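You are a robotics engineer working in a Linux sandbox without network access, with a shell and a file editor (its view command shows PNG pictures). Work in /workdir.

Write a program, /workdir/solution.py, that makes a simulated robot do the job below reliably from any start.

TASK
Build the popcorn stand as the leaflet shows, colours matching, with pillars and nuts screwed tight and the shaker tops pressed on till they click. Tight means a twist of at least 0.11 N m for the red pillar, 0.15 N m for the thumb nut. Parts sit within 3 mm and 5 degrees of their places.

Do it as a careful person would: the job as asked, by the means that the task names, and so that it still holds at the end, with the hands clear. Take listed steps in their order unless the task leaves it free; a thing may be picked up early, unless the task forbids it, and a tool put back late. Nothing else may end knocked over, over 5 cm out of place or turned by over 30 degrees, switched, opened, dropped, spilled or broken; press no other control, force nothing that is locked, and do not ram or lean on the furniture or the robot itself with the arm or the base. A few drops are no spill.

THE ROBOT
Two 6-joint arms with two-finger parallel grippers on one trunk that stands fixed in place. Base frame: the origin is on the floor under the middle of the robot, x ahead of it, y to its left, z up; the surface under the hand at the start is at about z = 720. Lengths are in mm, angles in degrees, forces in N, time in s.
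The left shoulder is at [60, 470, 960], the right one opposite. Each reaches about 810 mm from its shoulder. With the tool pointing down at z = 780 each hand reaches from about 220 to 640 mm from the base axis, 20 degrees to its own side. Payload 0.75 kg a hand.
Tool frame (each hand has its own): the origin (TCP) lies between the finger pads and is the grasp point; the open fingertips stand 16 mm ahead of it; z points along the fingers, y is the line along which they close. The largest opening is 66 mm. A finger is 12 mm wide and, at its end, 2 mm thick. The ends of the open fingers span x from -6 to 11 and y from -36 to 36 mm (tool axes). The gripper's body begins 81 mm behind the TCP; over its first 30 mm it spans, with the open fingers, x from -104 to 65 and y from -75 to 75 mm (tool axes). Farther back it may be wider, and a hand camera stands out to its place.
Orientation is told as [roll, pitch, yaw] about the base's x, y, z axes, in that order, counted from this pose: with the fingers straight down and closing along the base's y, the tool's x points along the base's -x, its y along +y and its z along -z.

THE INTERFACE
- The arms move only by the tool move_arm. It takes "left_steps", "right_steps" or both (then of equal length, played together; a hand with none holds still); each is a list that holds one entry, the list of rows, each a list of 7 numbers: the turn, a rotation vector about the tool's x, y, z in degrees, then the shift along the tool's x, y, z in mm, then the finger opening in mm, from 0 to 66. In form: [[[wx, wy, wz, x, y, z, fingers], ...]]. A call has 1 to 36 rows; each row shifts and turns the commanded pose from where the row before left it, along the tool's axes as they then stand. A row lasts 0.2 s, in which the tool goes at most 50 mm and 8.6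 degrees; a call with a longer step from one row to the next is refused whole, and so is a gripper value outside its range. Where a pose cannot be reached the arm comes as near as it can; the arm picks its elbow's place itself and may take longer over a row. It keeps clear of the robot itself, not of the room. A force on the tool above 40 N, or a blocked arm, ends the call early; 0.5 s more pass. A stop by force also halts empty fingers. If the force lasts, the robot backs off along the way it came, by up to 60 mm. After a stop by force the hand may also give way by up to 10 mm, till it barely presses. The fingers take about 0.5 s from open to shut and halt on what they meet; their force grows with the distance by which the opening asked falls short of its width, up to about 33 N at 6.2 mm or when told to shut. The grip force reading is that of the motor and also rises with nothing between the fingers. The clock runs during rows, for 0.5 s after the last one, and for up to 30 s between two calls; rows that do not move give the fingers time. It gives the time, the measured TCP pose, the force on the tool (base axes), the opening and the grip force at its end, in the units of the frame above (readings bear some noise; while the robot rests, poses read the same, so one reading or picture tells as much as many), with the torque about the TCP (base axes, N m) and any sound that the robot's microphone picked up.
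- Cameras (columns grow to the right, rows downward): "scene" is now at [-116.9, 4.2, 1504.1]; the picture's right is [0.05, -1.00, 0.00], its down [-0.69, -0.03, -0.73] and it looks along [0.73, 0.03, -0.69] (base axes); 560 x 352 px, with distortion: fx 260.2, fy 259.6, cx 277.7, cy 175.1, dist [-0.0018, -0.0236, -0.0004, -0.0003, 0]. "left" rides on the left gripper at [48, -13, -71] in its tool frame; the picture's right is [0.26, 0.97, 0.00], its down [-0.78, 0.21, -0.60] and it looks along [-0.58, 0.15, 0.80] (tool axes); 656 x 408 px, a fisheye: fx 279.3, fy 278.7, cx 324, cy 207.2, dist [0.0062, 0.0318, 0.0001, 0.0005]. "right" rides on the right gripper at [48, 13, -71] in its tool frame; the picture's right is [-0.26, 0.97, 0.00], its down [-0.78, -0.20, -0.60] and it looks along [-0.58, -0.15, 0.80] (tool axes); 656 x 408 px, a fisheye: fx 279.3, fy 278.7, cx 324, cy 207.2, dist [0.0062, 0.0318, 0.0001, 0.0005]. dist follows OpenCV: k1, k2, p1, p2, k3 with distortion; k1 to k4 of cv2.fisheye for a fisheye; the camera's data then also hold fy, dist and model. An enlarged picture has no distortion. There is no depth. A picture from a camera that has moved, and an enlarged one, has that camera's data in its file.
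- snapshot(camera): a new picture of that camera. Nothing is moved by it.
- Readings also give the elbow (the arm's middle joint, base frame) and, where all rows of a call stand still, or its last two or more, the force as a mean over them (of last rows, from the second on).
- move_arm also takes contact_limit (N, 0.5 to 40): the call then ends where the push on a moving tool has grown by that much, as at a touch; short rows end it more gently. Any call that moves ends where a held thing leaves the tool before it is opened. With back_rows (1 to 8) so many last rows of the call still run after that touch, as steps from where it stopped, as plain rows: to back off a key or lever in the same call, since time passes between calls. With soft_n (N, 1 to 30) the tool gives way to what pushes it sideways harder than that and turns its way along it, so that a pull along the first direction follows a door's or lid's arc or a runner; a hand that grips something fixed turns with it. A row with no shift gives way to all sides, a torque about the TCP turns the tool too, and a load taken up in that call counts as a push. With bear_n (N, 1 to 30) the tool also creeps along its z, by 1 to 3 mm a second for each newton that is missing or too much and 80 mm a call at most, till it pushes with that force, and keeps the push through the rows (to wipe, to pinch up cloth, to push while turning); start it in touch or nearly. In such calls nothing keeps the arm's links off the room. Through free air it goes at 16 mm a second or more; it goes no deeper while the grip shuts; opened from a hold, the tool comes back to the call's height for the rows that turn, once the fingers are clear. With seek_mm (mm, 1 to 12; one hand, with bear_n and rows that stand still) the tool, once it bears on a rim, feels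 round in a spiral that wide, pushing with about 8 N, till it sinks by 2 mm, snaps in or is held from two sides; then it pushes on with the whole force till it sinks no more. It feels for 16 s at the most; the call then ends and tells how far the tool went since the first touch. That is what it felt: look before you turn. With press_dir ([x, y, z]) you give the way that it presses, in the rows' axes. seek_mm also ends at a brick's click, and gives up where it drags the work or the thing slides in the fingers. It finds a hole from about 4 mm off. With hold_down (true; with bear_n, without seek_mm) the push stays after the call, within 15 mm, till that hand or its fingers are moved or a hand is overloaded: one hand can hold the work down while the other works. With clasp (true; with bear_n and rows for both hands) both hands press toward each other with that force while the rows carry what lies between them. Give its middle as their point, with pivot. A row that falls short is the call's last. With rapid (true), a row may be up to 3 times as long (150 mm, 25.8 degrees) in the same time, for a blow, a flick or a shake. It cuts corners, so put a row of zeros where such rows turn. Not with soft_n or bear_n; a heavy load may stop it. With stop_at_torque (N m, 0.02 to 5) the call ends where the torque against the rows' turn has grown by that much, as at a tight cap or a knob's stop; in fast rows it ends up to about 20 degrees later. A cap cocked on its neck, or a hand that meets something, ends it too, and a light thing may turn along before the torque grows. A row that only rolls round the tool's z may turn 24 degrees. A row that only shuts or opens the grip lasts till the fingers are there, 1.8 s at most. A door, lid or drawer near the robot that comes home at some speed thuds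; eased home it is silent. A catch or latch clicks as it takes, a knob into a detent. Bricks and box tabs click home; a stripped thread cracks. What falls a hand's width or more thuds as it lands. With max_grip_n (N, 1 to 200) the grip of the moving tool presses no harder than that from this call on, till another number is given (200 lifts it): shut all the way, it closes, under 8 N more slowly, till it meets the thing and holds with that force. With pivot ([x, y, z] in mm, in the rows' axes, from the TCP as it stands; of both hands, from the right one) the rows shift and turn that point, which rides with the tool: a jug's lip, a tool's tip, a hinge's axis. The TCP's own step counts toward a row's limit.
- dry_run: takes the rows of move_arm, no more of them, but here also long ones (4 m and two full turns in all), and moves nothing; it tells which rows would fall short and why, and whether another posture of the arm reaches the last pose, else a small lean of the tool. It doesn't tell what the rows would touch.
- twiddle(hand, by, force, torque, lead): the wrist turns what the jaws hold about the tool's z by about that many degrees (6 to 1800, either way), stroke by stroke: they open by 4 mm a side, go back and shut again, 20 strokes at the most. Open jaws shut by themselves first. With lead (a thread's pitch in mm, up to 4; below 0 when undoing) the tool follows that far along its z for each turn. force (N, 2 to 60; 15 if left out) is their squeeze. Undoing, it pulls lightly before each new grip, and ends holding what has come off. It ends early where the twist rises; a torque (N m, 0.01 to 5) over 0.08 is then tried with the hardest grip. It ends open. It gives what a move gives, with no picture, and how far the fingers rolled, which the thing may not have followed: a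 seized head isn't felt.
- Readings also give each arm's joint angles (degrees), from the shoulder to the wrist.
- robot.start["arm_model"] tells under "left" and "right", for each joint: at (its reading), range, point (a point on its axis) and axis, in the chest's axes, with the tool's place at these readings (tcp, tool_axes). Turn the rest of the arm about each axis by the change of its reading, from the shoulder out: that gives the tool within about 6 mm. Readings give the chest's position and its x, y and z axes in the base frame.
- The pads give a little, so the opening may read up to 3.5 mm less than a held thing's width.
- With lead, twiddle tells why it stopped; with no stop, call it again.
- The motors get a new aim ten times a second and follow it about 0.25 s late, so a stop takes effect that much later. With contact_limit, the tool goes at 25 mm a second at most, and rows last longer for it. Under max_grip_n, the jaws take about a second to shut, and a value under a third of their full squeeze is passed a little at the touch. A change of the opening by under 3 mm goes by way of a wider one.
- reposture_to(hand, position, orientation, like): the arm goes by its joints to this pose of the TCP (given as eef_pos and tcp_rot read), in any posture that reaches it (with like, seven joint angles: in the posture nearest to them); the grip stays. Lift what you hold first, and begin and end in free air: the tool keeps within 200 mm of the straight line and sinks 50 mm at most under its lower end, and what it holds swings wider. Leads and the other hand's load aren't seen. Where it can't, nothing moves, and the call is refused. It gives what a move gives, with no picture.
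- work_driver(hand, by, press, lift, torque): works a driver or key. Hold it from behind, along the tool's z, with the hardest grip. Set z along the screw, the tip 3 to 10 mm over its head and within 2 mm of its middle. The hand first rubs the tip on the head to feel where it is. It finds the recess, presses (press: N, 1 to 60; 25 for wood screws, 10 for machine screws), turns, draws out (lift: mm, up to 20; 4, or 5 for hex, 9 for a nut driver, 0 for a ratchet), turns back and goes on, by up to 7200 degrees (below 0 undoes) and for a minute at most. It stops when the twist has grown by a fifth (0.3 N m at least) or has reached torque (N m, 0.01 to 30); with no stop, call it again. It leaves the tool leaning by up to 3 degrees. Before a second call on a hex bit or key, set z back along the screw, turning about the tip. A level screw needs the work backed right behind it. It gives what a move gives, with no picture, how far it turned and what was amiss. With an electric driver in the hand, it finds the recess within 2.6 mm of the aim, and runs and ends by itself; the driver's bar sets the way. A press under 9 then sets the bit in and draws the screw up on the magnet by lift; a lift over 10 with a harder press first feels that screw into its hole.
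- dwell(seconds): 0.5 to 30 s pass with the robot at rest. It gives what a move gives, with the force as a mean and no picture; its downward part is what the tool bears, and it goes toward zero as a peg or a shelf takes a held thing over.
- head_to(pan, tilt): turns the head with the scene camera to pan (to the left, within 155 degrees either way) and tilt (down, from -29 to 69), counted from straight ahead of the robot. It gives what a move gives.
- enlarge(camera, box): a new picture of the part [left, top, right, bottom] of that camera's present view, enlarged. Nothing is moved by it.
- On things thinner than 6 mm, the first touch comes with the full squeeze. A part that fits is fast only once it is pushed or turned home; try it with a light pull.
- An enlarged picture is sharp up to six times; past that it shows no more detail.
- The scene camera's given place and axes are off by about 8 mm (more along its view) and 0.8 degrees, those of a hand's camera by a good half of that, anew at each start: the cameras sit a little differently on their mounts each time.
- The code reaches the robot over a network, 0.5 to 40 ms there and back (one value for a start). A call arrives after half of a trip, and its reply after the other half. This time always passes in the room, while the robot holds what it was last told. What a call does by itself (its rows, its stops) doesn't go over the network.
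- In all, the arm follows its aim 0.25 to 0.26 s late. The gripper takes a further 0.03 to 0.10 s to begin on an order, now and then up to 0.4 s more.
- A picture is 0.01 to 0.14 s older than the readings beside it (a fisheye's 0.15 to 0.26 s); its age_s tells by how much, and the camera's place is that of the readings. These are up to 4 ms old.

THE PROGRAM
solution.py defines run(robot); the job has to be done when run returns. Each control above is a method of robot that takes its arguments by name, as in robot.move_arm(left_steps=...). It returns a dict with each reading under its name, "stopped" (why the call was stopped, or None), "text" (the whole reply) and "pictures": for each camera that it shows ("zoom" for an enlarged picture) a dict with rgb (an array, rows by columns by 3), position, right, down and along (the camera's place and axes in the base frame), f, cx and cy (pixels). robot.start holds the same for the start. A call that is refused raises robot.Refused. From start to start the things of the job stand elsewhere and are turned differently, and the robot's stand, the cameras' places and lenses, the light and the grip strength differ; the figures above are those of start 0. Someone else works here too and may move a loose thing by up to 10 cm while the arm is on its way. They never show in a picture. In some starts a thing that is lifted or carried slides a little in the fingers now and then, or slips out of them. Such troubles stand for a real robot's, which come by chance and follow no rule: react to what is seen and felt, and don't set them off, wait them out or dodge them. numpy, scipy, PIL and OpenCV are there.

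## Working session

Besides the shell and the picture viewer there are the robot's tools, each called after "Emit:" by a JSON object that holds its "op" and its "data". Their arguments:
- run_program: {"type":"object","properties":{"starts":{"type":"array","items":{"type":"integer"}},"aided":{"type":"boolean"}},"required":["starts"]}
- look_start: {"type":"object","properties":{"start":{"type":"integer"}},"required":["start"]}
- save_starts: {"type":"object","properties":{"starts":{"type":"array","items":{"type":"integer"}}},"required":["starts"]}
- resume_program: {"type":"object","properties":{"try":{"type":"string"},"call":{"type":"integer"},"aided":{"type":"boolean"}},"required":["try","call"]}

Start 0 reads:
t: 0.0
left_eef_pos: [336.2, 106.3, 1042.2]
left_tcp_rot: [0.7, 0.7, -0.2]
left_wrist_force: [-0.3, 0.2, 0.0]
left_wrist_torque: [0.01, -0.03, -0.03]
left_gripper_width: 65.9
left_grasp_force: 0.1
left_joint angles: [52.7, 20.5, 0.0, 65.3, 0.2, 95.1, 52.5]
left_elbow: [157.1, 342.0, 1220.1]
right_eef_pos: [352.4, -222.9, 1020.6]
right_tcp_rot: [-0.3, 0.6, 0.2]
right_wrist_force: [0.1, -0.5, -0.1]
right_wrist_torque: [0.01, 0.04, 0.01]
right_gripper_width: 65.9
right_grasp_force: 0.1
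right_joint angles: [40.1, 5.3, 0.0, 91.1, 0.2, 84.4, 39.9]
right_elbow: [127.1, -413.9, 1253.1]
chest position: [0.0, -0.1, 960.0]
chest axes: [[1.0, 0.0004, 0.0], [-0.0004, 1.0, 0.0], [0.0, 0.0, 1.0]]
head pan, tilt: [2.7, 43.4]
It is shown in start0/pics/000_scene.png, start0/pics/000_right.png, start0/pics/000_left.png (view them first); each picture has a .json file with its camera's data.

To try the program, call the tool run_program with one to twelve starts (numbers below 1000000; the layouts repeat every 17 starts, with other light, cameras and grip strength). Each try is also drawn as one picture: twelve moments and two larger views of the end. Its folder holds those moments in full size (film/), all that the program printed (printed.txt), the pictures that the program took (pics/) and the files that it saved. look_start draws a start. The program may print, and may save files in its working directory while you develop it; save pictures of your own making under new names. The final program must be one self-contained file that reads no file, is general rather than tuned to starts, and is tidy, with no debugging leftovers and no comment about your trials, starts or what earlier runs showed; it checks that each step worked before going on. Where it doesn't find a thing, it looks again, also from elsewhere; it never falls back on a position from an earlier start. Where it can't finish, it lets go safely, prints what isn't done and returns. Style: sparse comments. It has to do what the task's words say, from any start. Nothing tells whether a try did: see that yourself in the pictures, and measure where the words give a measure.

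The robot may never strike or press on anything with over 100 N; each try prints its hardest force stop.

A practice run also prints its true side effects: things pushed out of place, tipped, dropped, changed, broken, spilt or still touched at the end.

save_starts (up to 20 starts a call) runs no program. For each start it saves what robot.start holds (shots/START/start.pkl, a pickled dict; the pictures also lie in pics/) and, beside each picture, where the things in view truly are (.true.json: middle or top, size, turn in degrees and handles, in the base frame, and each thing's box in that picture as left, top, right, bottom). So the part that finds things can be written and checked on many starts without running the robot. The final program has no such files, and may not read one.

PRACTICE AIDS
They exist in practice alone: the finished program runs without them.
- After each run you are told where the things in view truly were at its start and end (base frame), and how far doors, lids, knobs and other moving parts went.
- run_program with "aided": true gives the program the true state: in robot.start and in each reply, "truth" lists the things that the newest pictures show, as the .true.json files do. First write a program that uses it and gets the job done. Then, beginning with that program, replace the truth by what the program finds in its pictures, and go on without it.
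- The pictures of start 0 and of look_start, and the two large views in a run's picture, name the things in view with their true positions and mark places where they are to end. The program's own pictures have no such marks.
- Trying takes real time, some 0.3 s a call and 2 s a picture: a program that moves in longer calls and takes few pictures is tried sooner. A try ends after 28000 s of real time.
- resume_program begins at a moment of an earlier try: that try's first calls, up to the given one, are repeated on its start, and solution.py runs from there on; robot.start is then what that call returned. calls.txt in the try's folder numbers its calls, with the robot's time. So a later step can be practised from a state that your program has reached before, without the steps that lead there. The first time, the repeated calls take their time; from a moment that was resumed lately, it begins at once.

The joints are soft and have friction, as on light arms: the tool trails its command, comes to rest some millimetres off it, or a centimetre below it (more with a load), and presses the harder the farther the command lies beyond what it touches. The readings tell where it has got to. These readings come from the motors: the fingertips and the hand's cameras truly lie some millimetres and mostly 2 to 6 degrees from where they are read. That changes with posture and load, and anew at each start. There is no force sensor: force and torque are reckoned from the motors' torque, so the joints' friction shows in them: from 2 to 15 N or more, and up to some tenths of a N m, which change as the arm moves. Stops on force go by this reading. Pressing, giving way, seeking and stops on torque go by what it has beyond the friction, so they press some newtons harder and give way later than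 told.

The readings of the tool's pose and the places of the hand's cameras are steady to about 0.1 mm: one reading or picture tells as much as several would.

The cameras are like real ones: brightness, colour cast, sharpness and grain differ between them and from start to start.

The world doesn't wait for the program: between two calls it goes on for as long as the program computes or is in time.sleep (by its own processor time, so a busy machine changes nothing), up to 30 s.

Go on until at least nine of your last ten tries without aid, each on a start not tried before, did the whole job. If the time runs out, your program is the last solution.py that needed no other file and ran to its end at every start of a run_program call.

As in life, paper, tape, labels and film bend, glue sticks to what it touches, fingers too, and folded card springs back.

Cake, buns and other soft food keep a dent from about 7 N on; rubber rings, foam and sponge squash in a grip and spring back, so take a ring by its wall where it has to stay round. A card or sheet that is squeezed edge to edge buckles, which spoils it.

```bash
cd /workdir; ls -laR . | head -50; cat start0/pics/*.json; nproc; free -g; python3 -c "import cv2, numpy, scipy; print(cv2.__version__, numpy.__version__, scipy.__version__)"
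```

```text
.:
total 16
drwxr-xr-x  4 agent agent 4096 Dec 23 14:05 .
drwxr-xr-x 22 root  root  4096 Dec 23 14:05 ..
drwxr-xr-x  2 agent agent 4096 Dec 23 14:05 pics
drwxr-xr-x  3 agent agent 4096 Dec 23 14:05 start0

./pics:
total 8
drwxr-xr-x 2 agent agent 4096 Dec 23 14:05 .
drwxr-xr-x 4 agent agent 4096 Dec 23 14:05 ..

./start0:
total 12
drwxr-xr-x 3 agent agent 4096 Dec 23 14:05 .
drwxr-xr-x 4 agent agent 4096 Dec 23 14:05 ..
drwxr-xr-x 2 agent agent 4096 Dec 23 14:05 pics

./start0/pics:
total 1080
drwxr-xr-x 2 agent agent   4096 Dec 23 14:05 .
drwxr-xr-x 3 agent agent   4096 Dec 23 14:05 ..
-rw-r--r-- 1 agent agent    270 Jan  1  1970 000_left.json
-rw-r--r-- 1 agent agent 442015 Jan  1  1970 000_left.png
-rw-r--r-- 1 agent agent    274 Jan  1  1970 000_right.json
-rw-r--r-- 1 agent agent 370246 Jan  1  1970 000_right.png
-rw-r--r-- 1 agent agent    276 Jan  1  1970 000_scene.json
-rw-r--r-- 1 agent agent 269924 Jan  1  1970 000_scene.png
{"position": [288.5, 93.8, 1113.2], "right": [-0.2515, 0.9678, 0.0134], "down": [0.7837, 0.1955, 0.5896], "along": [0.5679, 0.1588, -0.8076], "f": 279.3, "cx": 324.0, "cy": 207.2, "fy": 278.7, "dist": [0.0062, 0.0318, 0.0001, 0.0005], "model": "fisheye", "age_s": 0.242}{"position": [305.6, -210.4, 1091.6], "right": [0.2542, 0.9671, -0.0091], "down": [0.7825, -0.2001, 0.5895], "along": [0.5683, -0.1569, -0.8077], "f": 279.3, "cx": 324.0, "cy": 207.2, "fy": 278.7, "dist": [0.0062, 0.0318, 0.0001, 0.0005], "model": "fisheye", "age_s": 0.237}{"position": [-116.9, 4.2, 1504.1], "right": [0.0476, -0.9989, 0.0], "down": [-0.6861, -0.0327, -0.7267], "along": [0.7259, 0.0346, -0.6869], "f": 260.2, "cx": 277.7, "cy": 175.1, "fy": 259.6, "dist": [-0.0018, -0.0236, -0.0004, -0.0003, 0], "model": "radial", "age_s": 0.086}2
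               total        used        free      shared  buff/cache   available
Mem:               3           0           3           0           0           3
Swap:              0           0           0
4.12.0 2.3.5 1.16.1
```

View /workdir/start0/pics/000_scene.png

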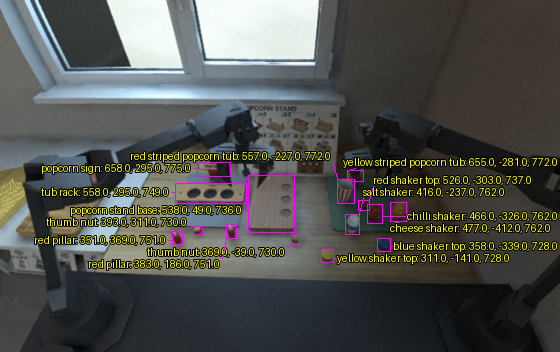

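View /workdir/start0/pics/000_right.png

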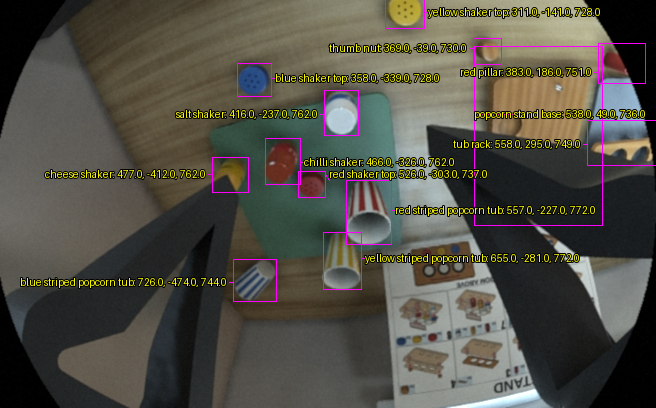

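View /workdir/start0/pics/000_left.png

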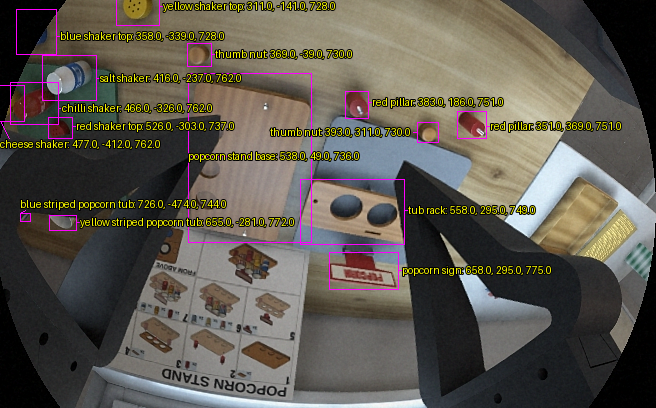

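Emit:
{"op": "save_starts", "data": {"starts": [0,1,2,3,4,5,6,7,8,9,10,11,12,13,14,15,16]}}

```text
shots/0: start.pkl, pics/000_scene.true.json, pics/000_right.true.json, pics/000_left.true.json
shots/1: start.pkl, pics/000_scene.true.json, pics/000_right.true.json, pics/000_left.true.json
shots/2: start.pkl, pics/000_scene.true.json, pics/000_right.true.json, pics/000_left.true.json
shots/3: start.pkl, pics/000_scene.true.json, pics/000_right.true.json, pics/000_left.true.json
shots/4: start.pkl, pics/000_scene.true.json, pics/000_right.true.json, pics/000_left.true.json
shots/5: start.pkl, pics/000_scene.true.json, pics/000_right.true.json, pics/000_left.true.json
shots/6: start.pkl, pics/000_scene.true.json, pics/000_right.true.json, pics/000_left.true.json
shots/7: start.pkl, pics/000_scene.true.json, pics/000_right.true.json, pics/000_left.true.json
shots/8: start.pkl, pics/000_scene.true.json, pics/000_right.true.json, pics/000_left.true.json
shots/9: start.pkl, pics/000_scene.true.json, pics/000_right.true.json, pics/000_left.true.json
shots/10: start.pkl, pics/000_scene.true.json, pics/000_right.true.json, pics/000_left.true.json
shots/11: start.pkl, pics/000_scene.true.json, pics/000_right.true.json, pics/000_left.true.json
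shots/12: start.pkl, pics/000_scene.true.json, pics/000_right.true.json, pics/000_left.true.json
shots/13: start.pkl, pics/000_scene.true.json, pics/000_right.true.json, pics/000_left.true.json
shots/14: start.pkl, pics/000_scene.true.json, pics/000_right.true.json, pics/000_left.true.json
shots/15: start.pkl, pics/000_scene.true.json, pics/000_right.true.json, pics/000_left.true.json
shots/16: start.pkl, pics/000_scene.true.json, pics/000_right.true.json, pics/000_left.true.json
```

Emit:
{"op": "look_start", "data": {"start": 1}}

```text
t: 0.0
left_eef_pos: [273.7, 92.6, 1055.3]
left_tcp_rot: [0.8, 0.4, -0.2]
left_wrist_force: [-0.7, 0.0, -0.5]
left_wrist_torque: [0.0, -0.01, -0.01]
left_gripper_width: 66.1
left_grasp_force: 0.1
left_joint angles: [60.5, 15.5, 0.0, 70.3, 0.0, 95.1, 60.2]
left_elbow: [128.0, 350.0, 1232.9]
right_eef_pos: [323.2, -140.6, 1026.1]
right_tcp_rot: [-0.6, 0.5, 0.3]
right_wrist_force: [0.6, -0.4, 0.6]
right_wrist_torque: [-0.02, 0.02, 0.01]
right_gripper_width: 66.1
right_grasp_force: 0.0
right_joint angles: [51.3, 12.9, 0.0, 79.7, 0.1, 88.3, 51.0]
right_elbow: [137.9, -372.0, 1238.9]
chest position: [0.1, -0.0, 959.9]
chest axes: [[1.0, 0.0, 0.0], [0.0, 1.0, 0.0], [0.0, 0.0, 1.0]]
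head pan, tilt: [13.4, 53.9]
pictures: runs/002_start1/pics/000_scene.png, runs/002_start1/pics/000_right.png, runs/002_start1/pics/000_left.png
```

```bash
cd /workdir; cat shots/0/pics/000_scene.true.json; echo; ls shots/0/pics; python3 -c "
import pickle
d=pickle.load(open('shots/0/start.pkl','rb'))
for k,v in d.items():
    if k!='pictures': print(k, v)
for k,v in d['pictures'].items():
    print(k, {a:(b if a!='rgb' else b.shape) for a,b in v.items()})
"; pip list 2>/dev/null; which gcc g++ clang
```

```text
{"time_s": 0.0, "things": [{"name": "popcorn stand base", "centre": [538.0, 49.0, 736.0], "size": [270.0, 165.0, 31.0], "yaw": 1.0, "tilt": 0, "foot_top_z": [720.0, 751.0], "box": [248, 175, 294, 232]}, {"name": "tub rack", "centre": [558.0, 295.0, 749.0], "size": [266.0, 92.0, 8.0], "yaw": -90.0, "tilt": 0, "foot_top_z": [745.0, 753.0], "box": [175, 183, 246, 203]}, {"name": "popcorn sign", "centre": [658.0, 295.0, 775.0], "size": [130.0, 4.0, 92.0], "yaw": -90.0, "tilt": 2, "foot_top_z": [729.0, 821.0], "box": [197, 162, 230, 176]}, {"name": "blue striped popcorn tub", "centre": [726.0, -474.0, 744.0], "size": [58.0, 58.0, 85.0], "yaw": -147.0, "tilt": 85, "foot_top_z": [700.0, 789.0]}, {"name": "salt shaker", "centre": [416.0, -237.0, 762.0], "size": [38.0, 38.0, 66.0], "yaw": -173.0, "tilt": 0, "foot_top_z": [729.0, 795.0], "box": [345, 214, 359, 234]}, {"name": "yellow striped popcorn tub", "centre": [655.0, -281.0, 772.0], "size": [58.0, 58.0, 85.0], "yaw": 4.0, "tilt": 0, "foot_top_z": [729.0, 814.0], "box": [347, 170, 363, 181]}, {"name": "cheese shaker", "centre": [477.0, -412.0, 762.0], "size": [38.0, 38.0, 66.0], "yaw": 116.0, "tilt": 0, "foot_top_z": [729.0, 795.0], "box": [390, 202, 406, 221]}, {"name": "red striped popcorn tub", "centre": [557.0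, -227.0, 772.0], "size": [58.0, 58.0, 85.0], "yaw": 54.0, "tilt": 0, "foot_top_z": [729.0, 814.0], "box": [337, 179, 354, 203]}, {"name": "chilli shaker", "centre": [466.0, -326.0, 762.0], "size": [38.0, 38.0, 66.0], "yaw": 165.0, "tilt": 0, "foot_top_z": [729.0, 795.0], "box": [367, 204, 382, 223]}, {"name": "red pillar", "centre": [351.0, 369.0, 751.0], "size": [25.0, 25.0, 62.0], "yaw": -157.0, "tilt": 0, "foot_top_z": [720.0, 782.0], "box": [172, 231, 182, 244]}, {"name": "thumb nut", "centre": [369.0, -39.0, 730.0], "size": [25.0, 25.0, 20.0], "yaw": 14.0, "tilt": 0, "foot_top_z": [720.0, 740.0], "box": [291, 234, 299, 244]}, {"name": "red pillar", "centre": [383.0, 186.0, 751.0], "size": [25.0, 25.0, 62.0], "yaw": -100.0, "tilt": 0, "foot_top_z": [720.0, 782.0], "box": [226, 224, 236, 238]}, {"name": "thumb nut", "centre": [393.0, 311.0, 730.0], "size": [25.0, 25.0, 20.0], "yaw": 114.0, "tilt": 0, "foot_top_z": [720.0, 740.0], "box": [193, 226, 202, 234]}, {"name": "blue shaker top", "centre": [358.0, -339.0, 728.0], "size": [38.0, 38.0, 16.0], "yaw": -114.0, "tilt": 0, "foot_top_z": [720.0, 736.0], "box": [377, 238, 390, 251]}, {"name": "yellow shaker top", "centre": [311.0, -141.0, 728.0], "size": [38.0, 38.0, 16.0], "yaw": -127.0, "tilt": 0, "foot_top_z": [720.0, 736.0], "box": [321, 249, 333, 262]}, {"name": "red shaker top", "centre": [526.0, -303.0, 737.0], "size": [38.0, 38.0, 16.0], "yaw": -15.0, "tilt": 0, "foot_top_z": [729.0, 745.0], "box": [358, 200, 369, 210]}]}
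000_left.json
000_left.png
000_left.true.json
000_right.json
000_right.png
000_right.true.json
000_scene.json
000_scene.png
000_scene.true.json
stopped None
text t: 0.0
left_eef_pos: [336.2, 106.3, 1042.2]
left_tcp_rot: [0.7, 0.7, -0.2]
left_wrist_force: [-0.3, 0.2, 0.0]
left_wrist_torque: [0.01, -0.03, -0.03]
left_gripper_width: 65.9
left_grasp_force: 0.1
left_joint angles: [52.7, 20.5, 0.0, 65.3, 0.2, 95.1, 52.5]
left_elbow: [157.1, 342.0, 1220.1]
right_eef_pos: [352.4, -222.9, 1020.6]
right_tcp_rot: [-0.3, 0.6, 0.2]
right_wrist_force: [0.1, -0.5, -0.1]
right_wrist_torque: [0.01, 0.04, 0.01]
right_gripper_width: 65.9
right_grasp_force: 0.1
right_joint angles: [40.1, 5.3, 0.0, 91.1, 0.2, 84.4, 39.9]
right_elbow: [127.1, -413.9, 1253.1]
chest position: [0.0, -0.1, 960.0]
chest axes: [[1.0, 0.0004, 0.0], [-0.0004, 1.0, 0.0], [0.0, 0.0, 1.0]]
head pan, tilt: [2.7, 43.4]
t 0.0
left_eef_pos [336.2, 106.3, 1042.2]
left_tcp_rot [0.7, 0.7, -0.2]
left_wrist_force [-0.3, 0.2, 0.0]
left_wrist_torque [0.01, -0.03, -0.03]
left_gripper_width 65.9
left_grasp_force 0.1
left_joint angles [52.7, 20.5, 0.0, 65.3, 0.2, 95.1, 52.5]
left_elbow [157.1, 342.0, 1220.1]
right_eef_pos [352.4, -222.9, 1020.6]
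right_tcp_rot [-0.3, 0.6, 0.2]
right_wrist_force [0.1, -0.5, -0.1]
right_wrist_torque [0.01, 0.04, 0.01]
right_gripper_width 65.9
right_grasp_force 0.1
right_joint angles [40.1, 5.3, 0.0, 91.1, 0.2, 84.4, 39.9]
right_elbow [127.1, -413.9, 1253.1]
chest position [0.0, -0.1, 960.0]
chest axes [[1.0, 0.0004, 0.0], [-0.0004, 1.0, 0.0], [0.0, 0.0, 1.0]]
head pan, tilt [2.7, 43.4]
arm_model {'left': {'at': [52.72, 20.5, 0.0, 65.32, 0.18, 95.14, 52.49], 'range': [[-175.0, 175.0], [-104.0, 70.0], [0.0, 0.0], [2.0, 178.0], [-175.0, 175.0], [-105.0, 126.0], [-175.0, 175.0]], 'point': [[60.0, 470.0, -48.0], [60.0, 470.0, 0.0], [60.0, 470.0, 0.0], [157.4, 342.0, 260.1], [278.2, 183.3, 274.7], [338.6, 103.9, 282.0], [337.3, 105.1, 177.3]], 'axis': [[0.0, 0.0, -1.0], [0.7957, 0.6057, 0.0], [0.0, 0.0, 0.0], [0.7957, 0.6057, 0.0], [-0.6041, 0.7936, -0.0729], [0.7958, 0.6055, -0.0031], [0.0126, -0.0114, 0.9999]], 'slides': [False, False, False, False, False, False, False], 'tcp': [336.2, 106.2, 82.3], 'tool_axes': [[-0.9999, 0.0034, 0.0118], [0.0035, 0.9999, 0.0114], [-0.0118, 0.0114, -0.9999]]}, 'right': {'at': [40.12, 5.25, 0.0, 91.08, 0.15, 84.39, 39.86], 'range': [[-175.0, 175.0], [-104.0, 70.0], [0.0, 0.0], [2.0, 178.0], [-175.0, 175.0], [-105.0, 126.0], [-175.0, 175.0]], 'point': [[60.0, -470.0, -48.1], [60.0, -470.0, 0.0], [60.0, -470.0, 0.0], [126.4, -414.1, 293.3], [278.4, -286.0, 271.2], [354.3, -221.9, 260.2], [353.2, -222.6, 155.5]], 'axis': [[0.0, 0.0, 1.0], [-0.6444, 0.7647, 0.0], [0.0, 0.0, 0.0], [-0.6444, 0.7647, 0.0], [0.76, 0.6405, -0.1103], [-0.6442, 0.7648, 0.0026], [-0.0113, -0.0061, -0.9999]], 'slides': [False, False, False, False, False, False, False], 'tcp': [352.2, -223.2, 60.5], 'tool_axes': [[-0.9999, -0.0034, 0.0105], [-0.0035, 1.0, -0.0061], [-0.0105, -0.0061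, -0.9999]]}}
scene {'position': array([-116.9,    4.2, 1504.1]), 'right': array([ 0.0476, -0.9989,  0.    ]), 'down': array([-0.6861, -0.0327, -0.7267]), 'along': array([ 0.7259,  0.0346, -0.6869]), 'f': 260.2, 'cx': 277.7, 'cy': 175.1, 'fy': 259.6, 'dist': array([-0.0018, -0.0236, -0.0004, -0.0003,  0.    ]), 'model': 'radial', 'age_s': 0.086, 'rgb': (352, 560, 3)}
right {'position': array([ 305.6, -210.4, 1091.6]), 'right': array([ 0.2542,  0.9671, -0.0091]), 'down': array([ 0.7825, -0.2001,  0.5895]), 'along': array([ 0.5683, -0.1569, -0.8077]), 'f': 279.3, 'cx': 324.0, 'cy': 207.2, 'fy': 278.7, 'dist': array([0.0062, 0.0318, 0.0001, 0.0005]), 'model': 'fisheye', 'age_s': 0.237, 'rgb': (408, 656, 3)}
left {'position': array([ 288.5,   93.8, 1113.2]), 'right': array([-0.2515,  0.9678,  0.0134]), 'down': array([0.7837, 0.1955, 0.5896]), 'along': array([ 0.5679,  0.1588, -0.8076]), 'f': 279.3, 'cx': 324.0, 'cy': 207.2, 'fy': 278.7, 'dist': array([0.0062, 0.0318, 0.0001, 0.0005]), 'model': 'fisheye', 'age_s': 0.242, 'rgb': (408, 656, 3)}which: no gcc in (/usr/local/sbin:/usr/local/bin:/usr/sbin:/usr/bin:/sbin:/bin)
which: no g++ in (/usr/local/sbin:/usr/local/bin:/usr/sbin:/usr/bin:/sbin:/bin)
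which: no clang in (/usr/local/sbin:/usr/local/bin:/usr/sbin:/usr/bin:/sbin:/bin)
```

View /workdir/runs/002_start1/pics/000_scene.png

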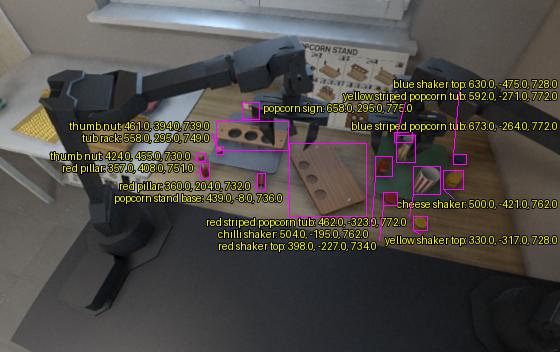

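```bash
cd /workdir; cat > solution.py <<'E'
import numpy as np, pickle, time
from scipy.spatial.transform import Rotation as Rot
def run(robot):
    print([a for a in dir(robot) if not a.startswith('_')])
    print(robot.start.get('truth'))
    r=robot.move_arm(left_steps=[[[0,0,0,0,40,0,66]]*8], right_steps=[[[0,0,0,0,-40,0,66]]*8])
    print(r['text']); print(r.keys(), r['pictures'].keys())
    r=robot.head_to(pan=0,tilt=40)
    print(r['text']); print(r.keys(), r['pictures'].keys())
    r=robot.snapshot(camera='scene')
    print(r['text']); print(r.keys(), r['pictures'].keys())
    for box in ([200,80,360,200],[225,100,285,160],[275,100,335,160],[225,140,285,200],[275,140,335,200],[150,160,250,260],[220,170,320,270],[310,160,430,280]):
        r=robot.enlarge(camera='scene',box=box)
        print(r['text']); print({a:(b if a!='rgb' else b.shape) for a,b in r['pictures']['zoom'].items()})
E
```

```text
(no output)
```

Emit:
{"op": "run_program", "data": {"starts": [0], "aided": true}}

```text
start 0: the program ran to its end; ended at 4 s after 11 calls; force stops 0; side effects: none; picture: runs/003_start0/film.png
truly, at the start (base frame, mm): popcorn stand base middle [538.0, 49.0, 736.0], turned 1.0 degrees; tub rack middle [558.0, 295.0, 749.0], turned -90.0 degrees; popcorn sign middle [658.0, 295.0, 775.0], turned -90.0 degrees; blue striped popcorn tub middle [726.0, -474.0, 744.0], turned -147.0 degrees; salt shaker middle [416.0, -237.0, 762.0], turned -173.0 degrees; yellow striped popcorn tub middle [655.0, -281.0, 772.0], turned 4.0 degrees; cheese shaker middle [477.0, -412.0, 762.0], turned 116.0 degrees; red striped popcorn tub middle [557.0, -227.0, 772.0], turned 54.0 degrees; chilli shaker middle [466.0, -326.0, 762.0], turned 165.0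 degrees; red pillar middle [351.0, 369.0, 751.0], turned -157.0 degrees; thumb nut middle [369.0, -39.0, 730.0], turned 14.0 degrees; red pillar middle [383.0, 186.0, 751.0], turned -100.0 degrees; thumb nut middle [393.0, 311.0, 730.0], turned 114.0 degrees; blue shaker top middle [358.0, -339.0, 728.0], turned -114.0 degrees; yellow shaker top middle [311.0, -141.0, 728.0], turned -127.0 degrees; red shaker top middle [526.0, -303.0, 737.0], turned -15.0 degrees
truly, at the end (base frame, mm): popcorn stand base middle [538.0, 49.0, 736.0], turned 1.0 degrees; tub rack middle [558.0, 295.0, 749.0], turned -90.0 degrees; popcorn sign middle [658.0, 295.0, 775.0], turned -90.0 degrees; blue striped popcorn tub middle [726.0, -474.0, 744.0], turned -147.0 degrees; salt shaker middle [416.0, -237.0, 762.0], turned -173.0 degrees; yellow striped popcorn tub middle [655.0, -281.0, 772.0], turned 4.0 degrees; cheese shaker middle [477.0, -412.0, 762.0], turned 116.0 degrees; red striped popcorn tub middle [557.0, -227.0, 772.0], turned 54.0 degrees; chilli shaker middle [466.0, -326.0, 762.0], turned 165.0 degrees; red pillar middle [351.0, 369.0, 751.0], turned -157.0 degrees; thumb nut middle [369.0, -39.0, 730.0], turned 14.0 degrees; red pillar middle [383.0, 186.0, 751.0], turned -100.0 degrees; thumb nut middle [393.0, 311.0, 730.0], turned 114.0 degrees; blue shaker top middle [358.0, -339.0, 728.0], turned -114.0 degrees; yellow shaker top middle [311.0, -141.0, 728.0], turned -127.0 degrees; red shaker top middle [526.0, -303.0, 737.0], turned -15.0 degrees
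rray([-114. ,    0. , 1509.5]), 'right': array([ 7.e-04, -1.e+00,  0.e+00]), 'down': array([-6.432e-01, -4.000e-04, -7.657e-01]), 'along': array([ 7.657e-01,  5.000e-04, -6.432e-01]), 'f': 756.2, 'cx': 273.1, 'cy': 277.3, 'age_s': 0.113, 'rgb': (350, 560, 3)}
5.82 times; it has an f, cx and cy of its own
{'position': array([-114. ,    0. , 1509.5]), 'right': array([ 7.e-04, -1.e+00,  0.e+00]), 'down': array([-6.432e-01, -4.000e-04, -7.657e-01]), 'along': array([ 7.657e-01,  5.000e-04, -6.432e-01]), 'f': 1513.6, 'cx': 411.8, 'cy': 437.8, 'age_s': 0.096, 'rgb': (350, 560, 3)}
5.82 times; it has an f, cx and cy of its own
{'position': array([-114. ,    0. , 1509.5]), 'right': array([ 7.e-04, -1.e+00,  0.e+00]), 'down': array([-6.432e-01, -4.000e-04, -7.657e-01]), 'along': array([ 7.657e-01,  5.000e-04, -6.432e-01]), 'f': 1513.6, 'cx': 120.9, 'cy': 437.8, 'age_s': 0.102, 'rgb': (350, 560, 3)}
5.82 times; it has an f, cx and cy of its own
{'position': array([-114. ,    0. , 1509.5]), 'right': array([ 7.e-04, -1.e+00,  0.e+00]), 'down': array([-6.432e-01, -4.000e-04, -7.657e-01]), 'along': array([ 7.657e-01,  5.000e-04, -6.432e-01]), 'f': 1513.6, 'cx': 411.8, 'cy': 204.5, 'age_s': 0.085, 'rgb': (350, 560, 3)}
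5.82 times; it has an f, cx and cy of its own
{'position': array([-114. ,    0. , 1509.5]), 'right': array([ 7.e-04, -1.e+00,  0.e+00]), 'down': array([-6.432e-01, -4.000e-04, -7.657e-01]), 'along': array([ 7.657e-01,  5.000e-04, -6.432e-01]), 'f': 1513.6, 'cx': 120.9, 'cy': 204.5, 'age_s': 0.102, 'rgb': (350, 560, 3)}
3.48 times; it has an f, cx and cy of its own
{'position': array([-114. ,    0. , 1509.5]), 'right': array([ 7.e-04, -1.e+00,  0.e+00]), 'down': array([-6.432e-01, -4.000e-04, -7.657e-01]), 'along': array([ 7.657e-01,  5.000e-04, -6.432e-01]), 'f': 905.6, 'cx': 551.0, 'cy': 52.5, 'age_s': 0.118, 'rgb': (350, 560, 3)}
3.49 times; it has an f, cx and cy of its own
{'position': array([-114. ,    0. , 1509.5]), 'right': array([ 7.e-04, -1.e+00,  0.e+00]), 'down': array([-6.432e-01, -4.000e-04, -7.657e-01]), 'along': array([ 7.657e-01,  5.000e-04, -6.432e-01]), 'f': 907.3, 'cx': 306.7, 'cy': 17.8, 'age_s': 0.101, 'rgb': (350, 560, 3)}
2.89 times; it has an f, cx and cy of its own
{'position': array([-114. ,    0. , 1509.5]), 'right': array([ 7.e-04, -1.e+00,  0.e+00]), 'down': array([-6.432e-01, -4.000e-04, -7.657e-01]), 'along': array([ 7.657e-01,  5.000e-04, -6.432e-01]), 'f': 751.6, 'cx': 11.5, 'cy': 43.6, 'age_s': 0.108, 'rgb': (350, 560, 3)}
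```

```bash
cd /workdir; ls -R runs/003_start0; cat runs/003_start0/calls.txt; cut -c1-1500 runs/003_start0/printed.txt | head -52
```

```text
runs/003_start0:
calls.txt
film
film.png
pics
printed.txt
solution.py

runs/003_start0/film:
00_0s.png
01_0s.png
02_0s.png
03_3s.png
04_3s.png
05_3s.png
06_3s.png
07_3s.png
08_3s.png
09_4s.png
10_4s.png
11_4s.png

runs/003_start0/pics:
000_left.json
000_left.png
000_right.json
000_right.png
000_scene.json
000_scene.png
003_scene.json
003_scene.png
004_zoom.json
004_zoom.png
005_zoom.json
005_zoom.png
006_zoom.json
006_zoom.png
007_zoom.json
007_zoom.png
008_zoom.json
008_zoom.png
009_zoom.json
009_zoom.png
010_zoom.json
010_zoom.png
011_zoom.json
011_zoom.png
1 2.2 s move_arm
2 3.2 s head_to
3 3.3 s snapshot
4 3.3 s enlarge
5 3.4 s enlarge
6 3.4 s enlarge
7 3.5 s enlarge
8 3.5 s enlarge
9 3.6 s enlarge
10 3.6 s enlarge
11 3.7 s enlarge
['Refused', 'start']
[{'name': 'popcorn stand base', 'centre': [538.0, 49.0, 736.0], 'size': [270.0, 165.0, 31.0], 'yaw': 1.0, 'tilt': 0, 'foot_top_z': [720.0, 751.0]}, {'name': 'tub rack', 'centre': [558.0, 295.0, 749.0], 'size': [266.0, 92.0, 8.0], 'yaw': -90.0, 'tilt': 0, 'foot_top_z': [745.0, 753.0]}, {'name': 'popcorn sign', 'centre': [658.0, 295.0, 775.0], 'size': [130.0, 4.0, 92.0], 'yaw': -90.0, 'tilt': 2, 'foot_top_z': [729.0, 821.0]}, {'name': 'blue striped popcorn tub', 'centre': [726.0, -474.0, 744.0], 'size': [58.0, 58.0, 85.0], 'yaw': -147.0, 'tilt': 85, 'foot_top_z': [700.0, 789.0]}, {'name': 'salt shaker', 'centre': [416.0, -237.0, 762.0], 'size': [38.0, 38.0, 66.0], 'yaw': -173.0, 'tilt': 0, 'foot_top_z': [729.0, 795.0]}, {'name': 'yellow striped popcorn tub', 'centre': [655.0, -281.0, 772.0], 'size': [58.0, 58.0, 85.0], 'yaw': 4.0, 'tilt': 0, 'foot_top_z': [729.0, 814.0]}, {'name':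 'cheese shaker', 'centre': [477.0, -412.0, 762.0], 'size': [38.0, 38.0, 66.0], 'yaw': 116.0, 'tilt': 0, 'foot_top_z': [729.0, 795.0]}, {'name': 'red striped popcorn tub', 'centre': [557.0, -227.0, 772.0], 'size': [58.0, 58.0, 85.0], 'yaw': 54.0, 'tilt': 0, 'foot_top_z': [729.0, 814.0]}, {'name': 'chilli shaker', 'centre': [466.0, -326.0, 762.0], 'size': [38.0, 38.0, 66.0], 'yaw': 165.0, 'tilt': 0, 'foot_top_z': [729.0, 795.0]}, {'name': 'red pillar', 'centre': [351.0, 369.0, 751.0], 'size': [25.0, 25.0, 62.0], 'yaw': -157.0, 'tilt': 0, 'foot_top_z': [720.0, 782.0]}, {'name': 'thumb nut', 'centre': [36
t: 2.2
left_eef_pos: [339.2, 426.7, 1044.7]
left_tcp_rot: [0.0, 1.1, 0.0]
left_wrist_force: [7.7, -1.4, 1.2]
left_wrist_torque: [0.06, -0.09, 0.03]
left_gripper_width: 65.9
left_grasp_force: 0.1
left_joint angles: [8.7, -13.6, 0.0, 107.7, 0.1, 87.1, 8.6]
left_elbow: [47.0, 471.9, 1266.1]
right_eef_pos: [352.0, -540.2, 1020.7]
right_tcp_rot: [0.2, 0.4, 0.1]
right_wrist_force: [-6.5, 0.7, -3.4]
right_wrist_torque: [-0.1, -0.14, 0.02]
right_gripper_width: 65.9
right_grasp_force: 0.0
right_joint angles: [-13.6, -10.2, 0.0, 108.9, 0.1, 81.8, -13.8]
right_elbow: [64.9, -471.0, 1266.0]
left joints allow a turn about the tool's z of: [180.0, -160.0]
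right joints allow a turn about the tool's z of: [190.0, -160.0]
chest position: [0.0, -0.1, 960.0]
chest axes: [[1.0, 0.0, 0.0], [0.0, 1.0, 0.0], [0.0, 0.0, 1.0]]
head pan, tilt: [2.7, 43.4]
dict_keys(['stopped', 'text', 't', 'left_eef_pos', 'left_tcp_rot', 'left_wrist_force', 'left_wrist_torque', 'left_gripper_width', 'left_grasp_force', 'left_joint angles', 'left_elbow', 'right_eef_pos', 'right_tcp_rot', 'right_wrist_force', 'right_wrist_torque', 'right_gripper_width', 'right_grasp_force', 'right_joint angles', 'right_elbow', "left joints allow a turn about the tool's z of", "right joints allow a turn about the tool's z of", 'chest position', 'chest axes', 'head pan, tilt', 'truth', 'pictures']) dict_keys([])
t: 3.2
left_eef_pos: [339.0, 426.6, 1044.6]
left_tcp_rot: [0.0, 1.2, -0.1]
left_wrist_force: [7.8, -0.5, 1.4]
left_wrist_torque: [0.09, -0.1, -0.04]
left_gripper_width: 65.9
left_grasp_force: 0.1
left_joint angles: [8.7, -13.6, 0.0, 107.7, 0.2, 87.1, 8.6]
left_elbow: [47.0, 471.9, 1266.1]
right_eef_pos: [352.1, -540.2, 1020.8]
right_tcp_rot: [0.3, 0.4, 0.2]
right_wrist_force: [-6.0, 1.3, -2.0]
right_wrist_torque: [-0.1, -0.17, 0.03]
right_gripper_width: 65.9
right_grasp_force: 0.0
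right_joint angles: [-13.6, -10.2, 0.0, 108.9, 0.2, 81.8, -13.9]
right_elbow: [64.9, -471.0, 1266.0]
chest position: [0.0, -0.1, 960.0]
chest axes: [[1.0, 0.0, 0.0], [0.0, 1.0, 0.0], [0.0, 0.0, 1.0]]
head pan, tilt: [0.0, 40.0]
dict_keys(['stopped', 'text', 't', 'left_eef_pos', 'left_tcp_rot', 'left_wrist_force', 'left_wrist_torque', 'left_gripper_width', 'left_grasp_force', 'left_joint angles', 'left_elbow', 'right_eef_pos', 'right_tcp_rot', 'right_wrist_force', 'right_wrist_torque', 'right_gripper_width', 'right_grasp_force', 'right_joint angles', 'right_elbow', 'chest position', 'chest axes', 'head pan, tilt', 'truth', 'pictures']) dict_keys([])
taken
dict_keys(['stopped', 'text', 'taken', 'truth', 'pictures']) dict_keys(['scene'])
2.91 times; it has an f, cx and cy of its own
{'position': array([-114. ,    0. , 1509.5]), 'right': array([ 7.e-04, -1.e+00,  0.e+00]), 'down': array([-6.432e-01, -4.000e-04, -7.657e-01]), 'along': array([ 7.657e-01,  5.000e-04, -6.432e-01]), 'f': 756.2, 'cx': 273.1, 'cy': 277.3, 'age_s': 0.113, 'rgb': (350, 560, 3)}
5.82 times; it has an f, cx and cy of its own
{'position': array([-114. ,    0. , 1509.5]), 'right': array([ 7.e-04, -1.e+00,  0.e+00]), 'down': array([-6.432e-01, -4.000e-04, -7.657e-01]), 'along': array([ 7.657e-01,  5.000e-04, -6.432e-01]), 'f': 1513.6, 'cx': 411.8, 'cy': 437.8, 'age_s': 0.096, 'rgb': (350, 560, 3)}
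```

```bash
cd /workdir; cat > mont.py <<'E'
import sys, cv2, numpy as np
# usage: mont.py out cols scale files...
out=sys.argv[1]; cols=int(sys.argv[2]); sc=float(sys.argv[3]); fs=sys.argv[4:]
ims=[cv2.imread(f) for f in fs]
ims=[cv2.resize(i,None,fx=sc,fy=sc,interpolation=cv2.INTER_CUBIC if sc>1 else cv2.INTER_AREA) for i in ims]
h=max(i.shape[0] for i in ims); w=max(i.shape[1] for i in ims)
rows=(len(ims)+cols-1)//cols
M=np.zeros((rows*h,cols*w,3),np.uint8)
for k,i in enumerate(ims):
    y,x=(k//cols)*h,(k%cols)*w
    M[y:y+i.shape[0],x:x+i.shape[1]]=i
    cv2.putText(M,fs[k].split('/')[-1][:-4],(x+3,y+12),0,0.4,(0,255,255),1)
cv2.imwrite(out,M)
E
mkdir -p v; P=runs/003_start0/pics; python3 mont.py v/a.png 2 1.3 $P/005_zoom.png $P/006_zoom.png $P/007_zoom.png $P/008_zoom.png;  python3 mont.py v/b.png 2 1.3 $P/003_scene.png $P/009_zoom.png $P/010_zoom.png $P/011_zoom.png
```

```text
(no output)
```

View /workdir/v/a.png

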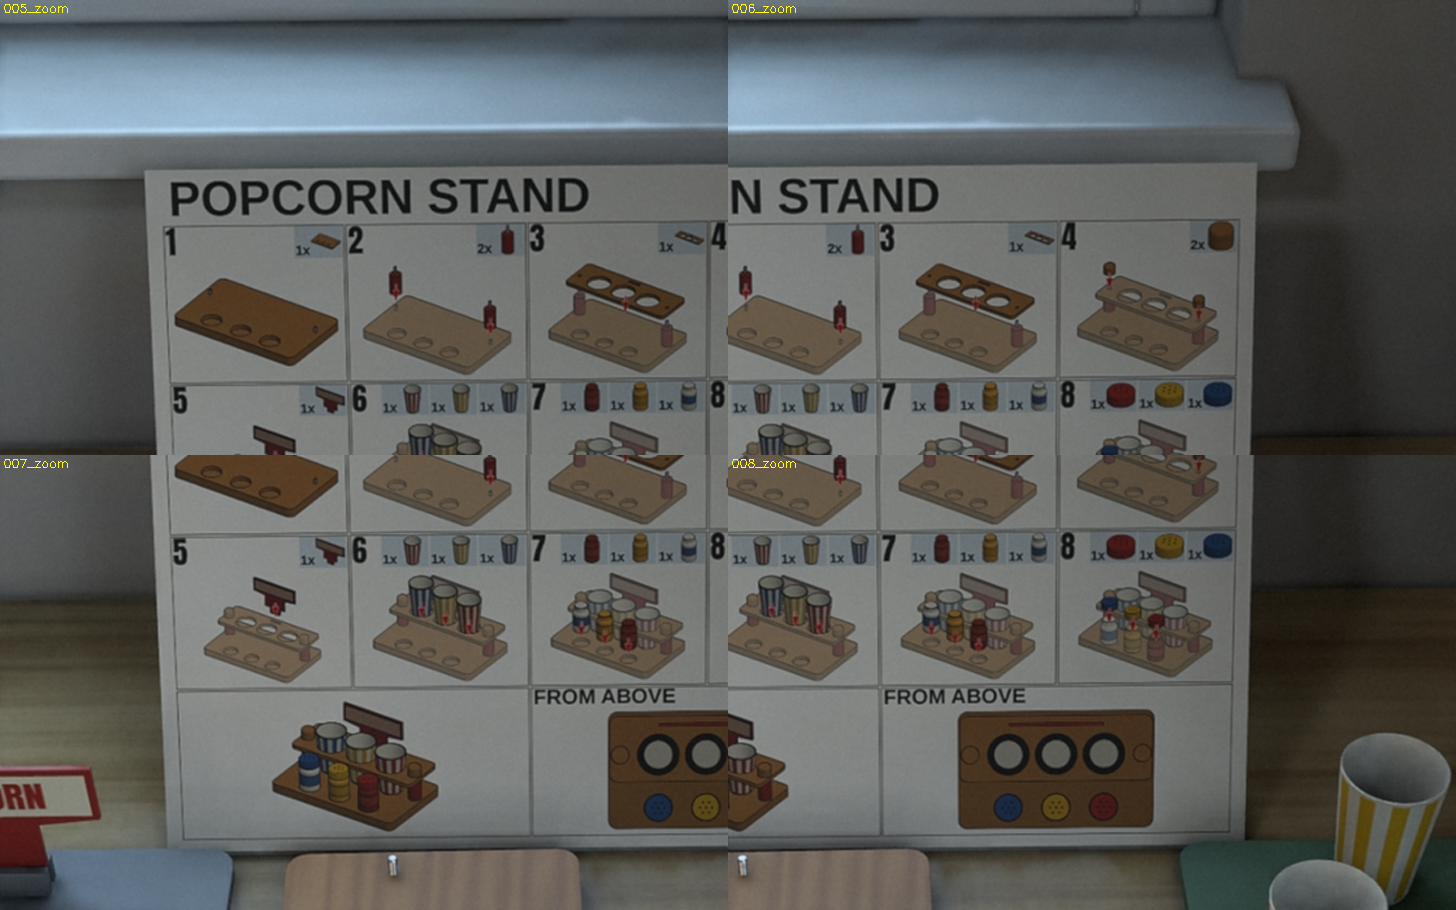

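View /workdir/v/b.png

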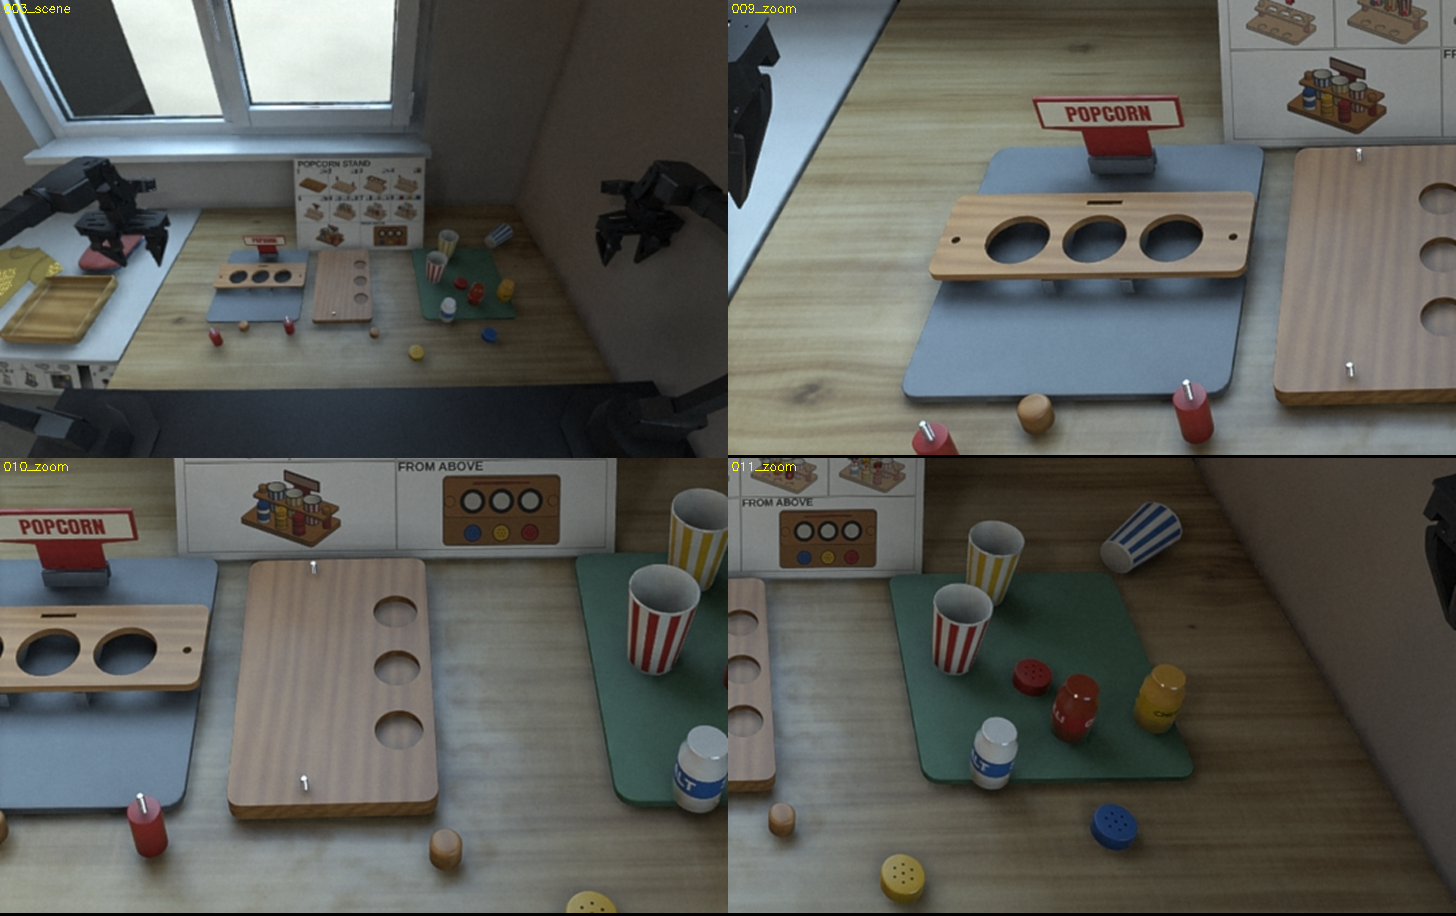

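View /workdir/runs/003_start0/film.png

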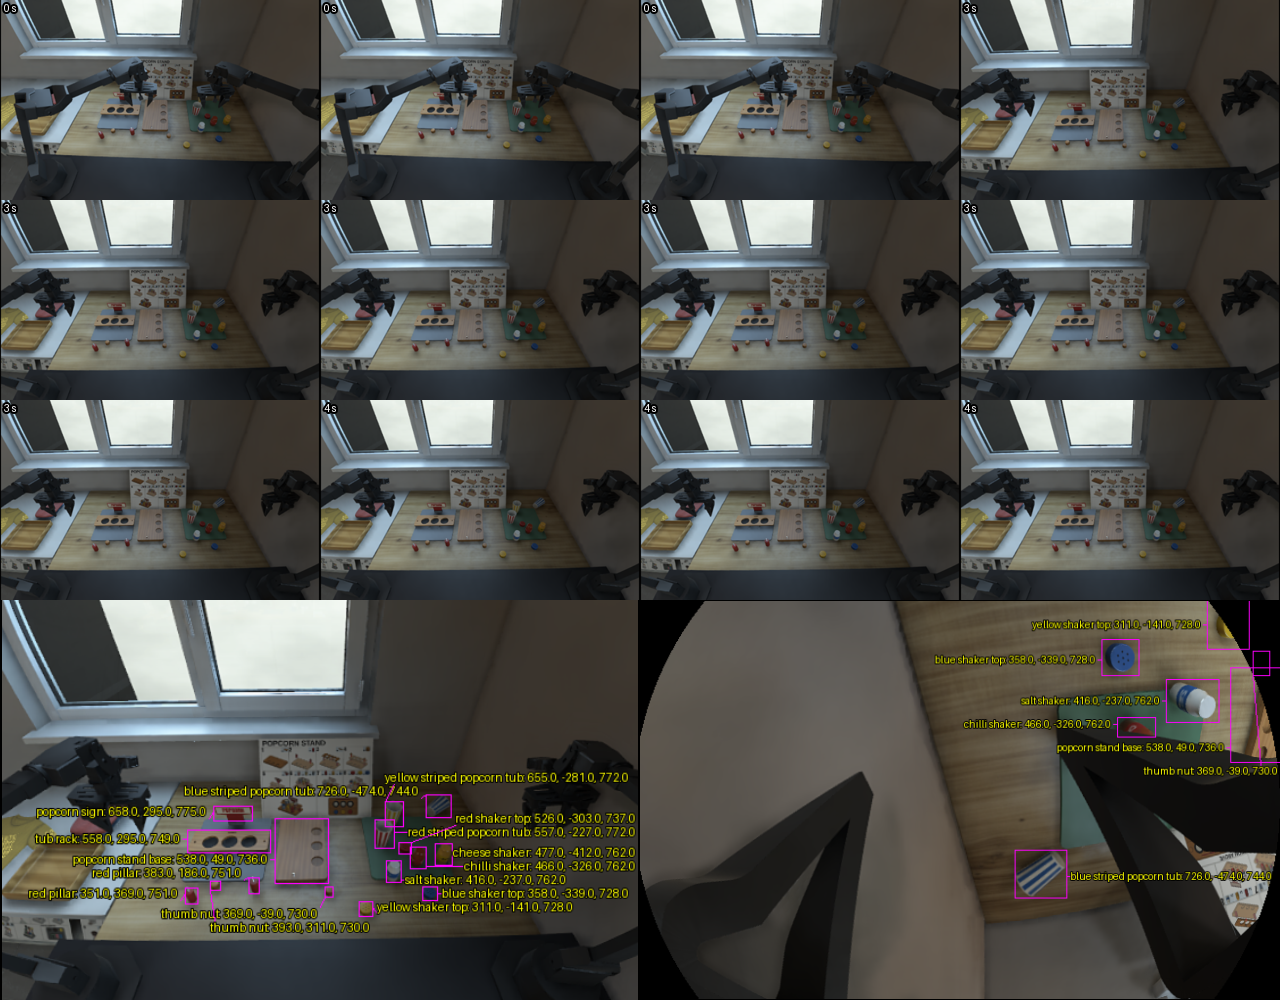

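```bash
cd /workdir; python3 mont.py v/a.png 3 0.9 $(for s in 1 2 3 4 5 6 7 8 9 10 12 15; do echo shots/$s/pics/000_scene.png; done)
```

```text
(no output)
```

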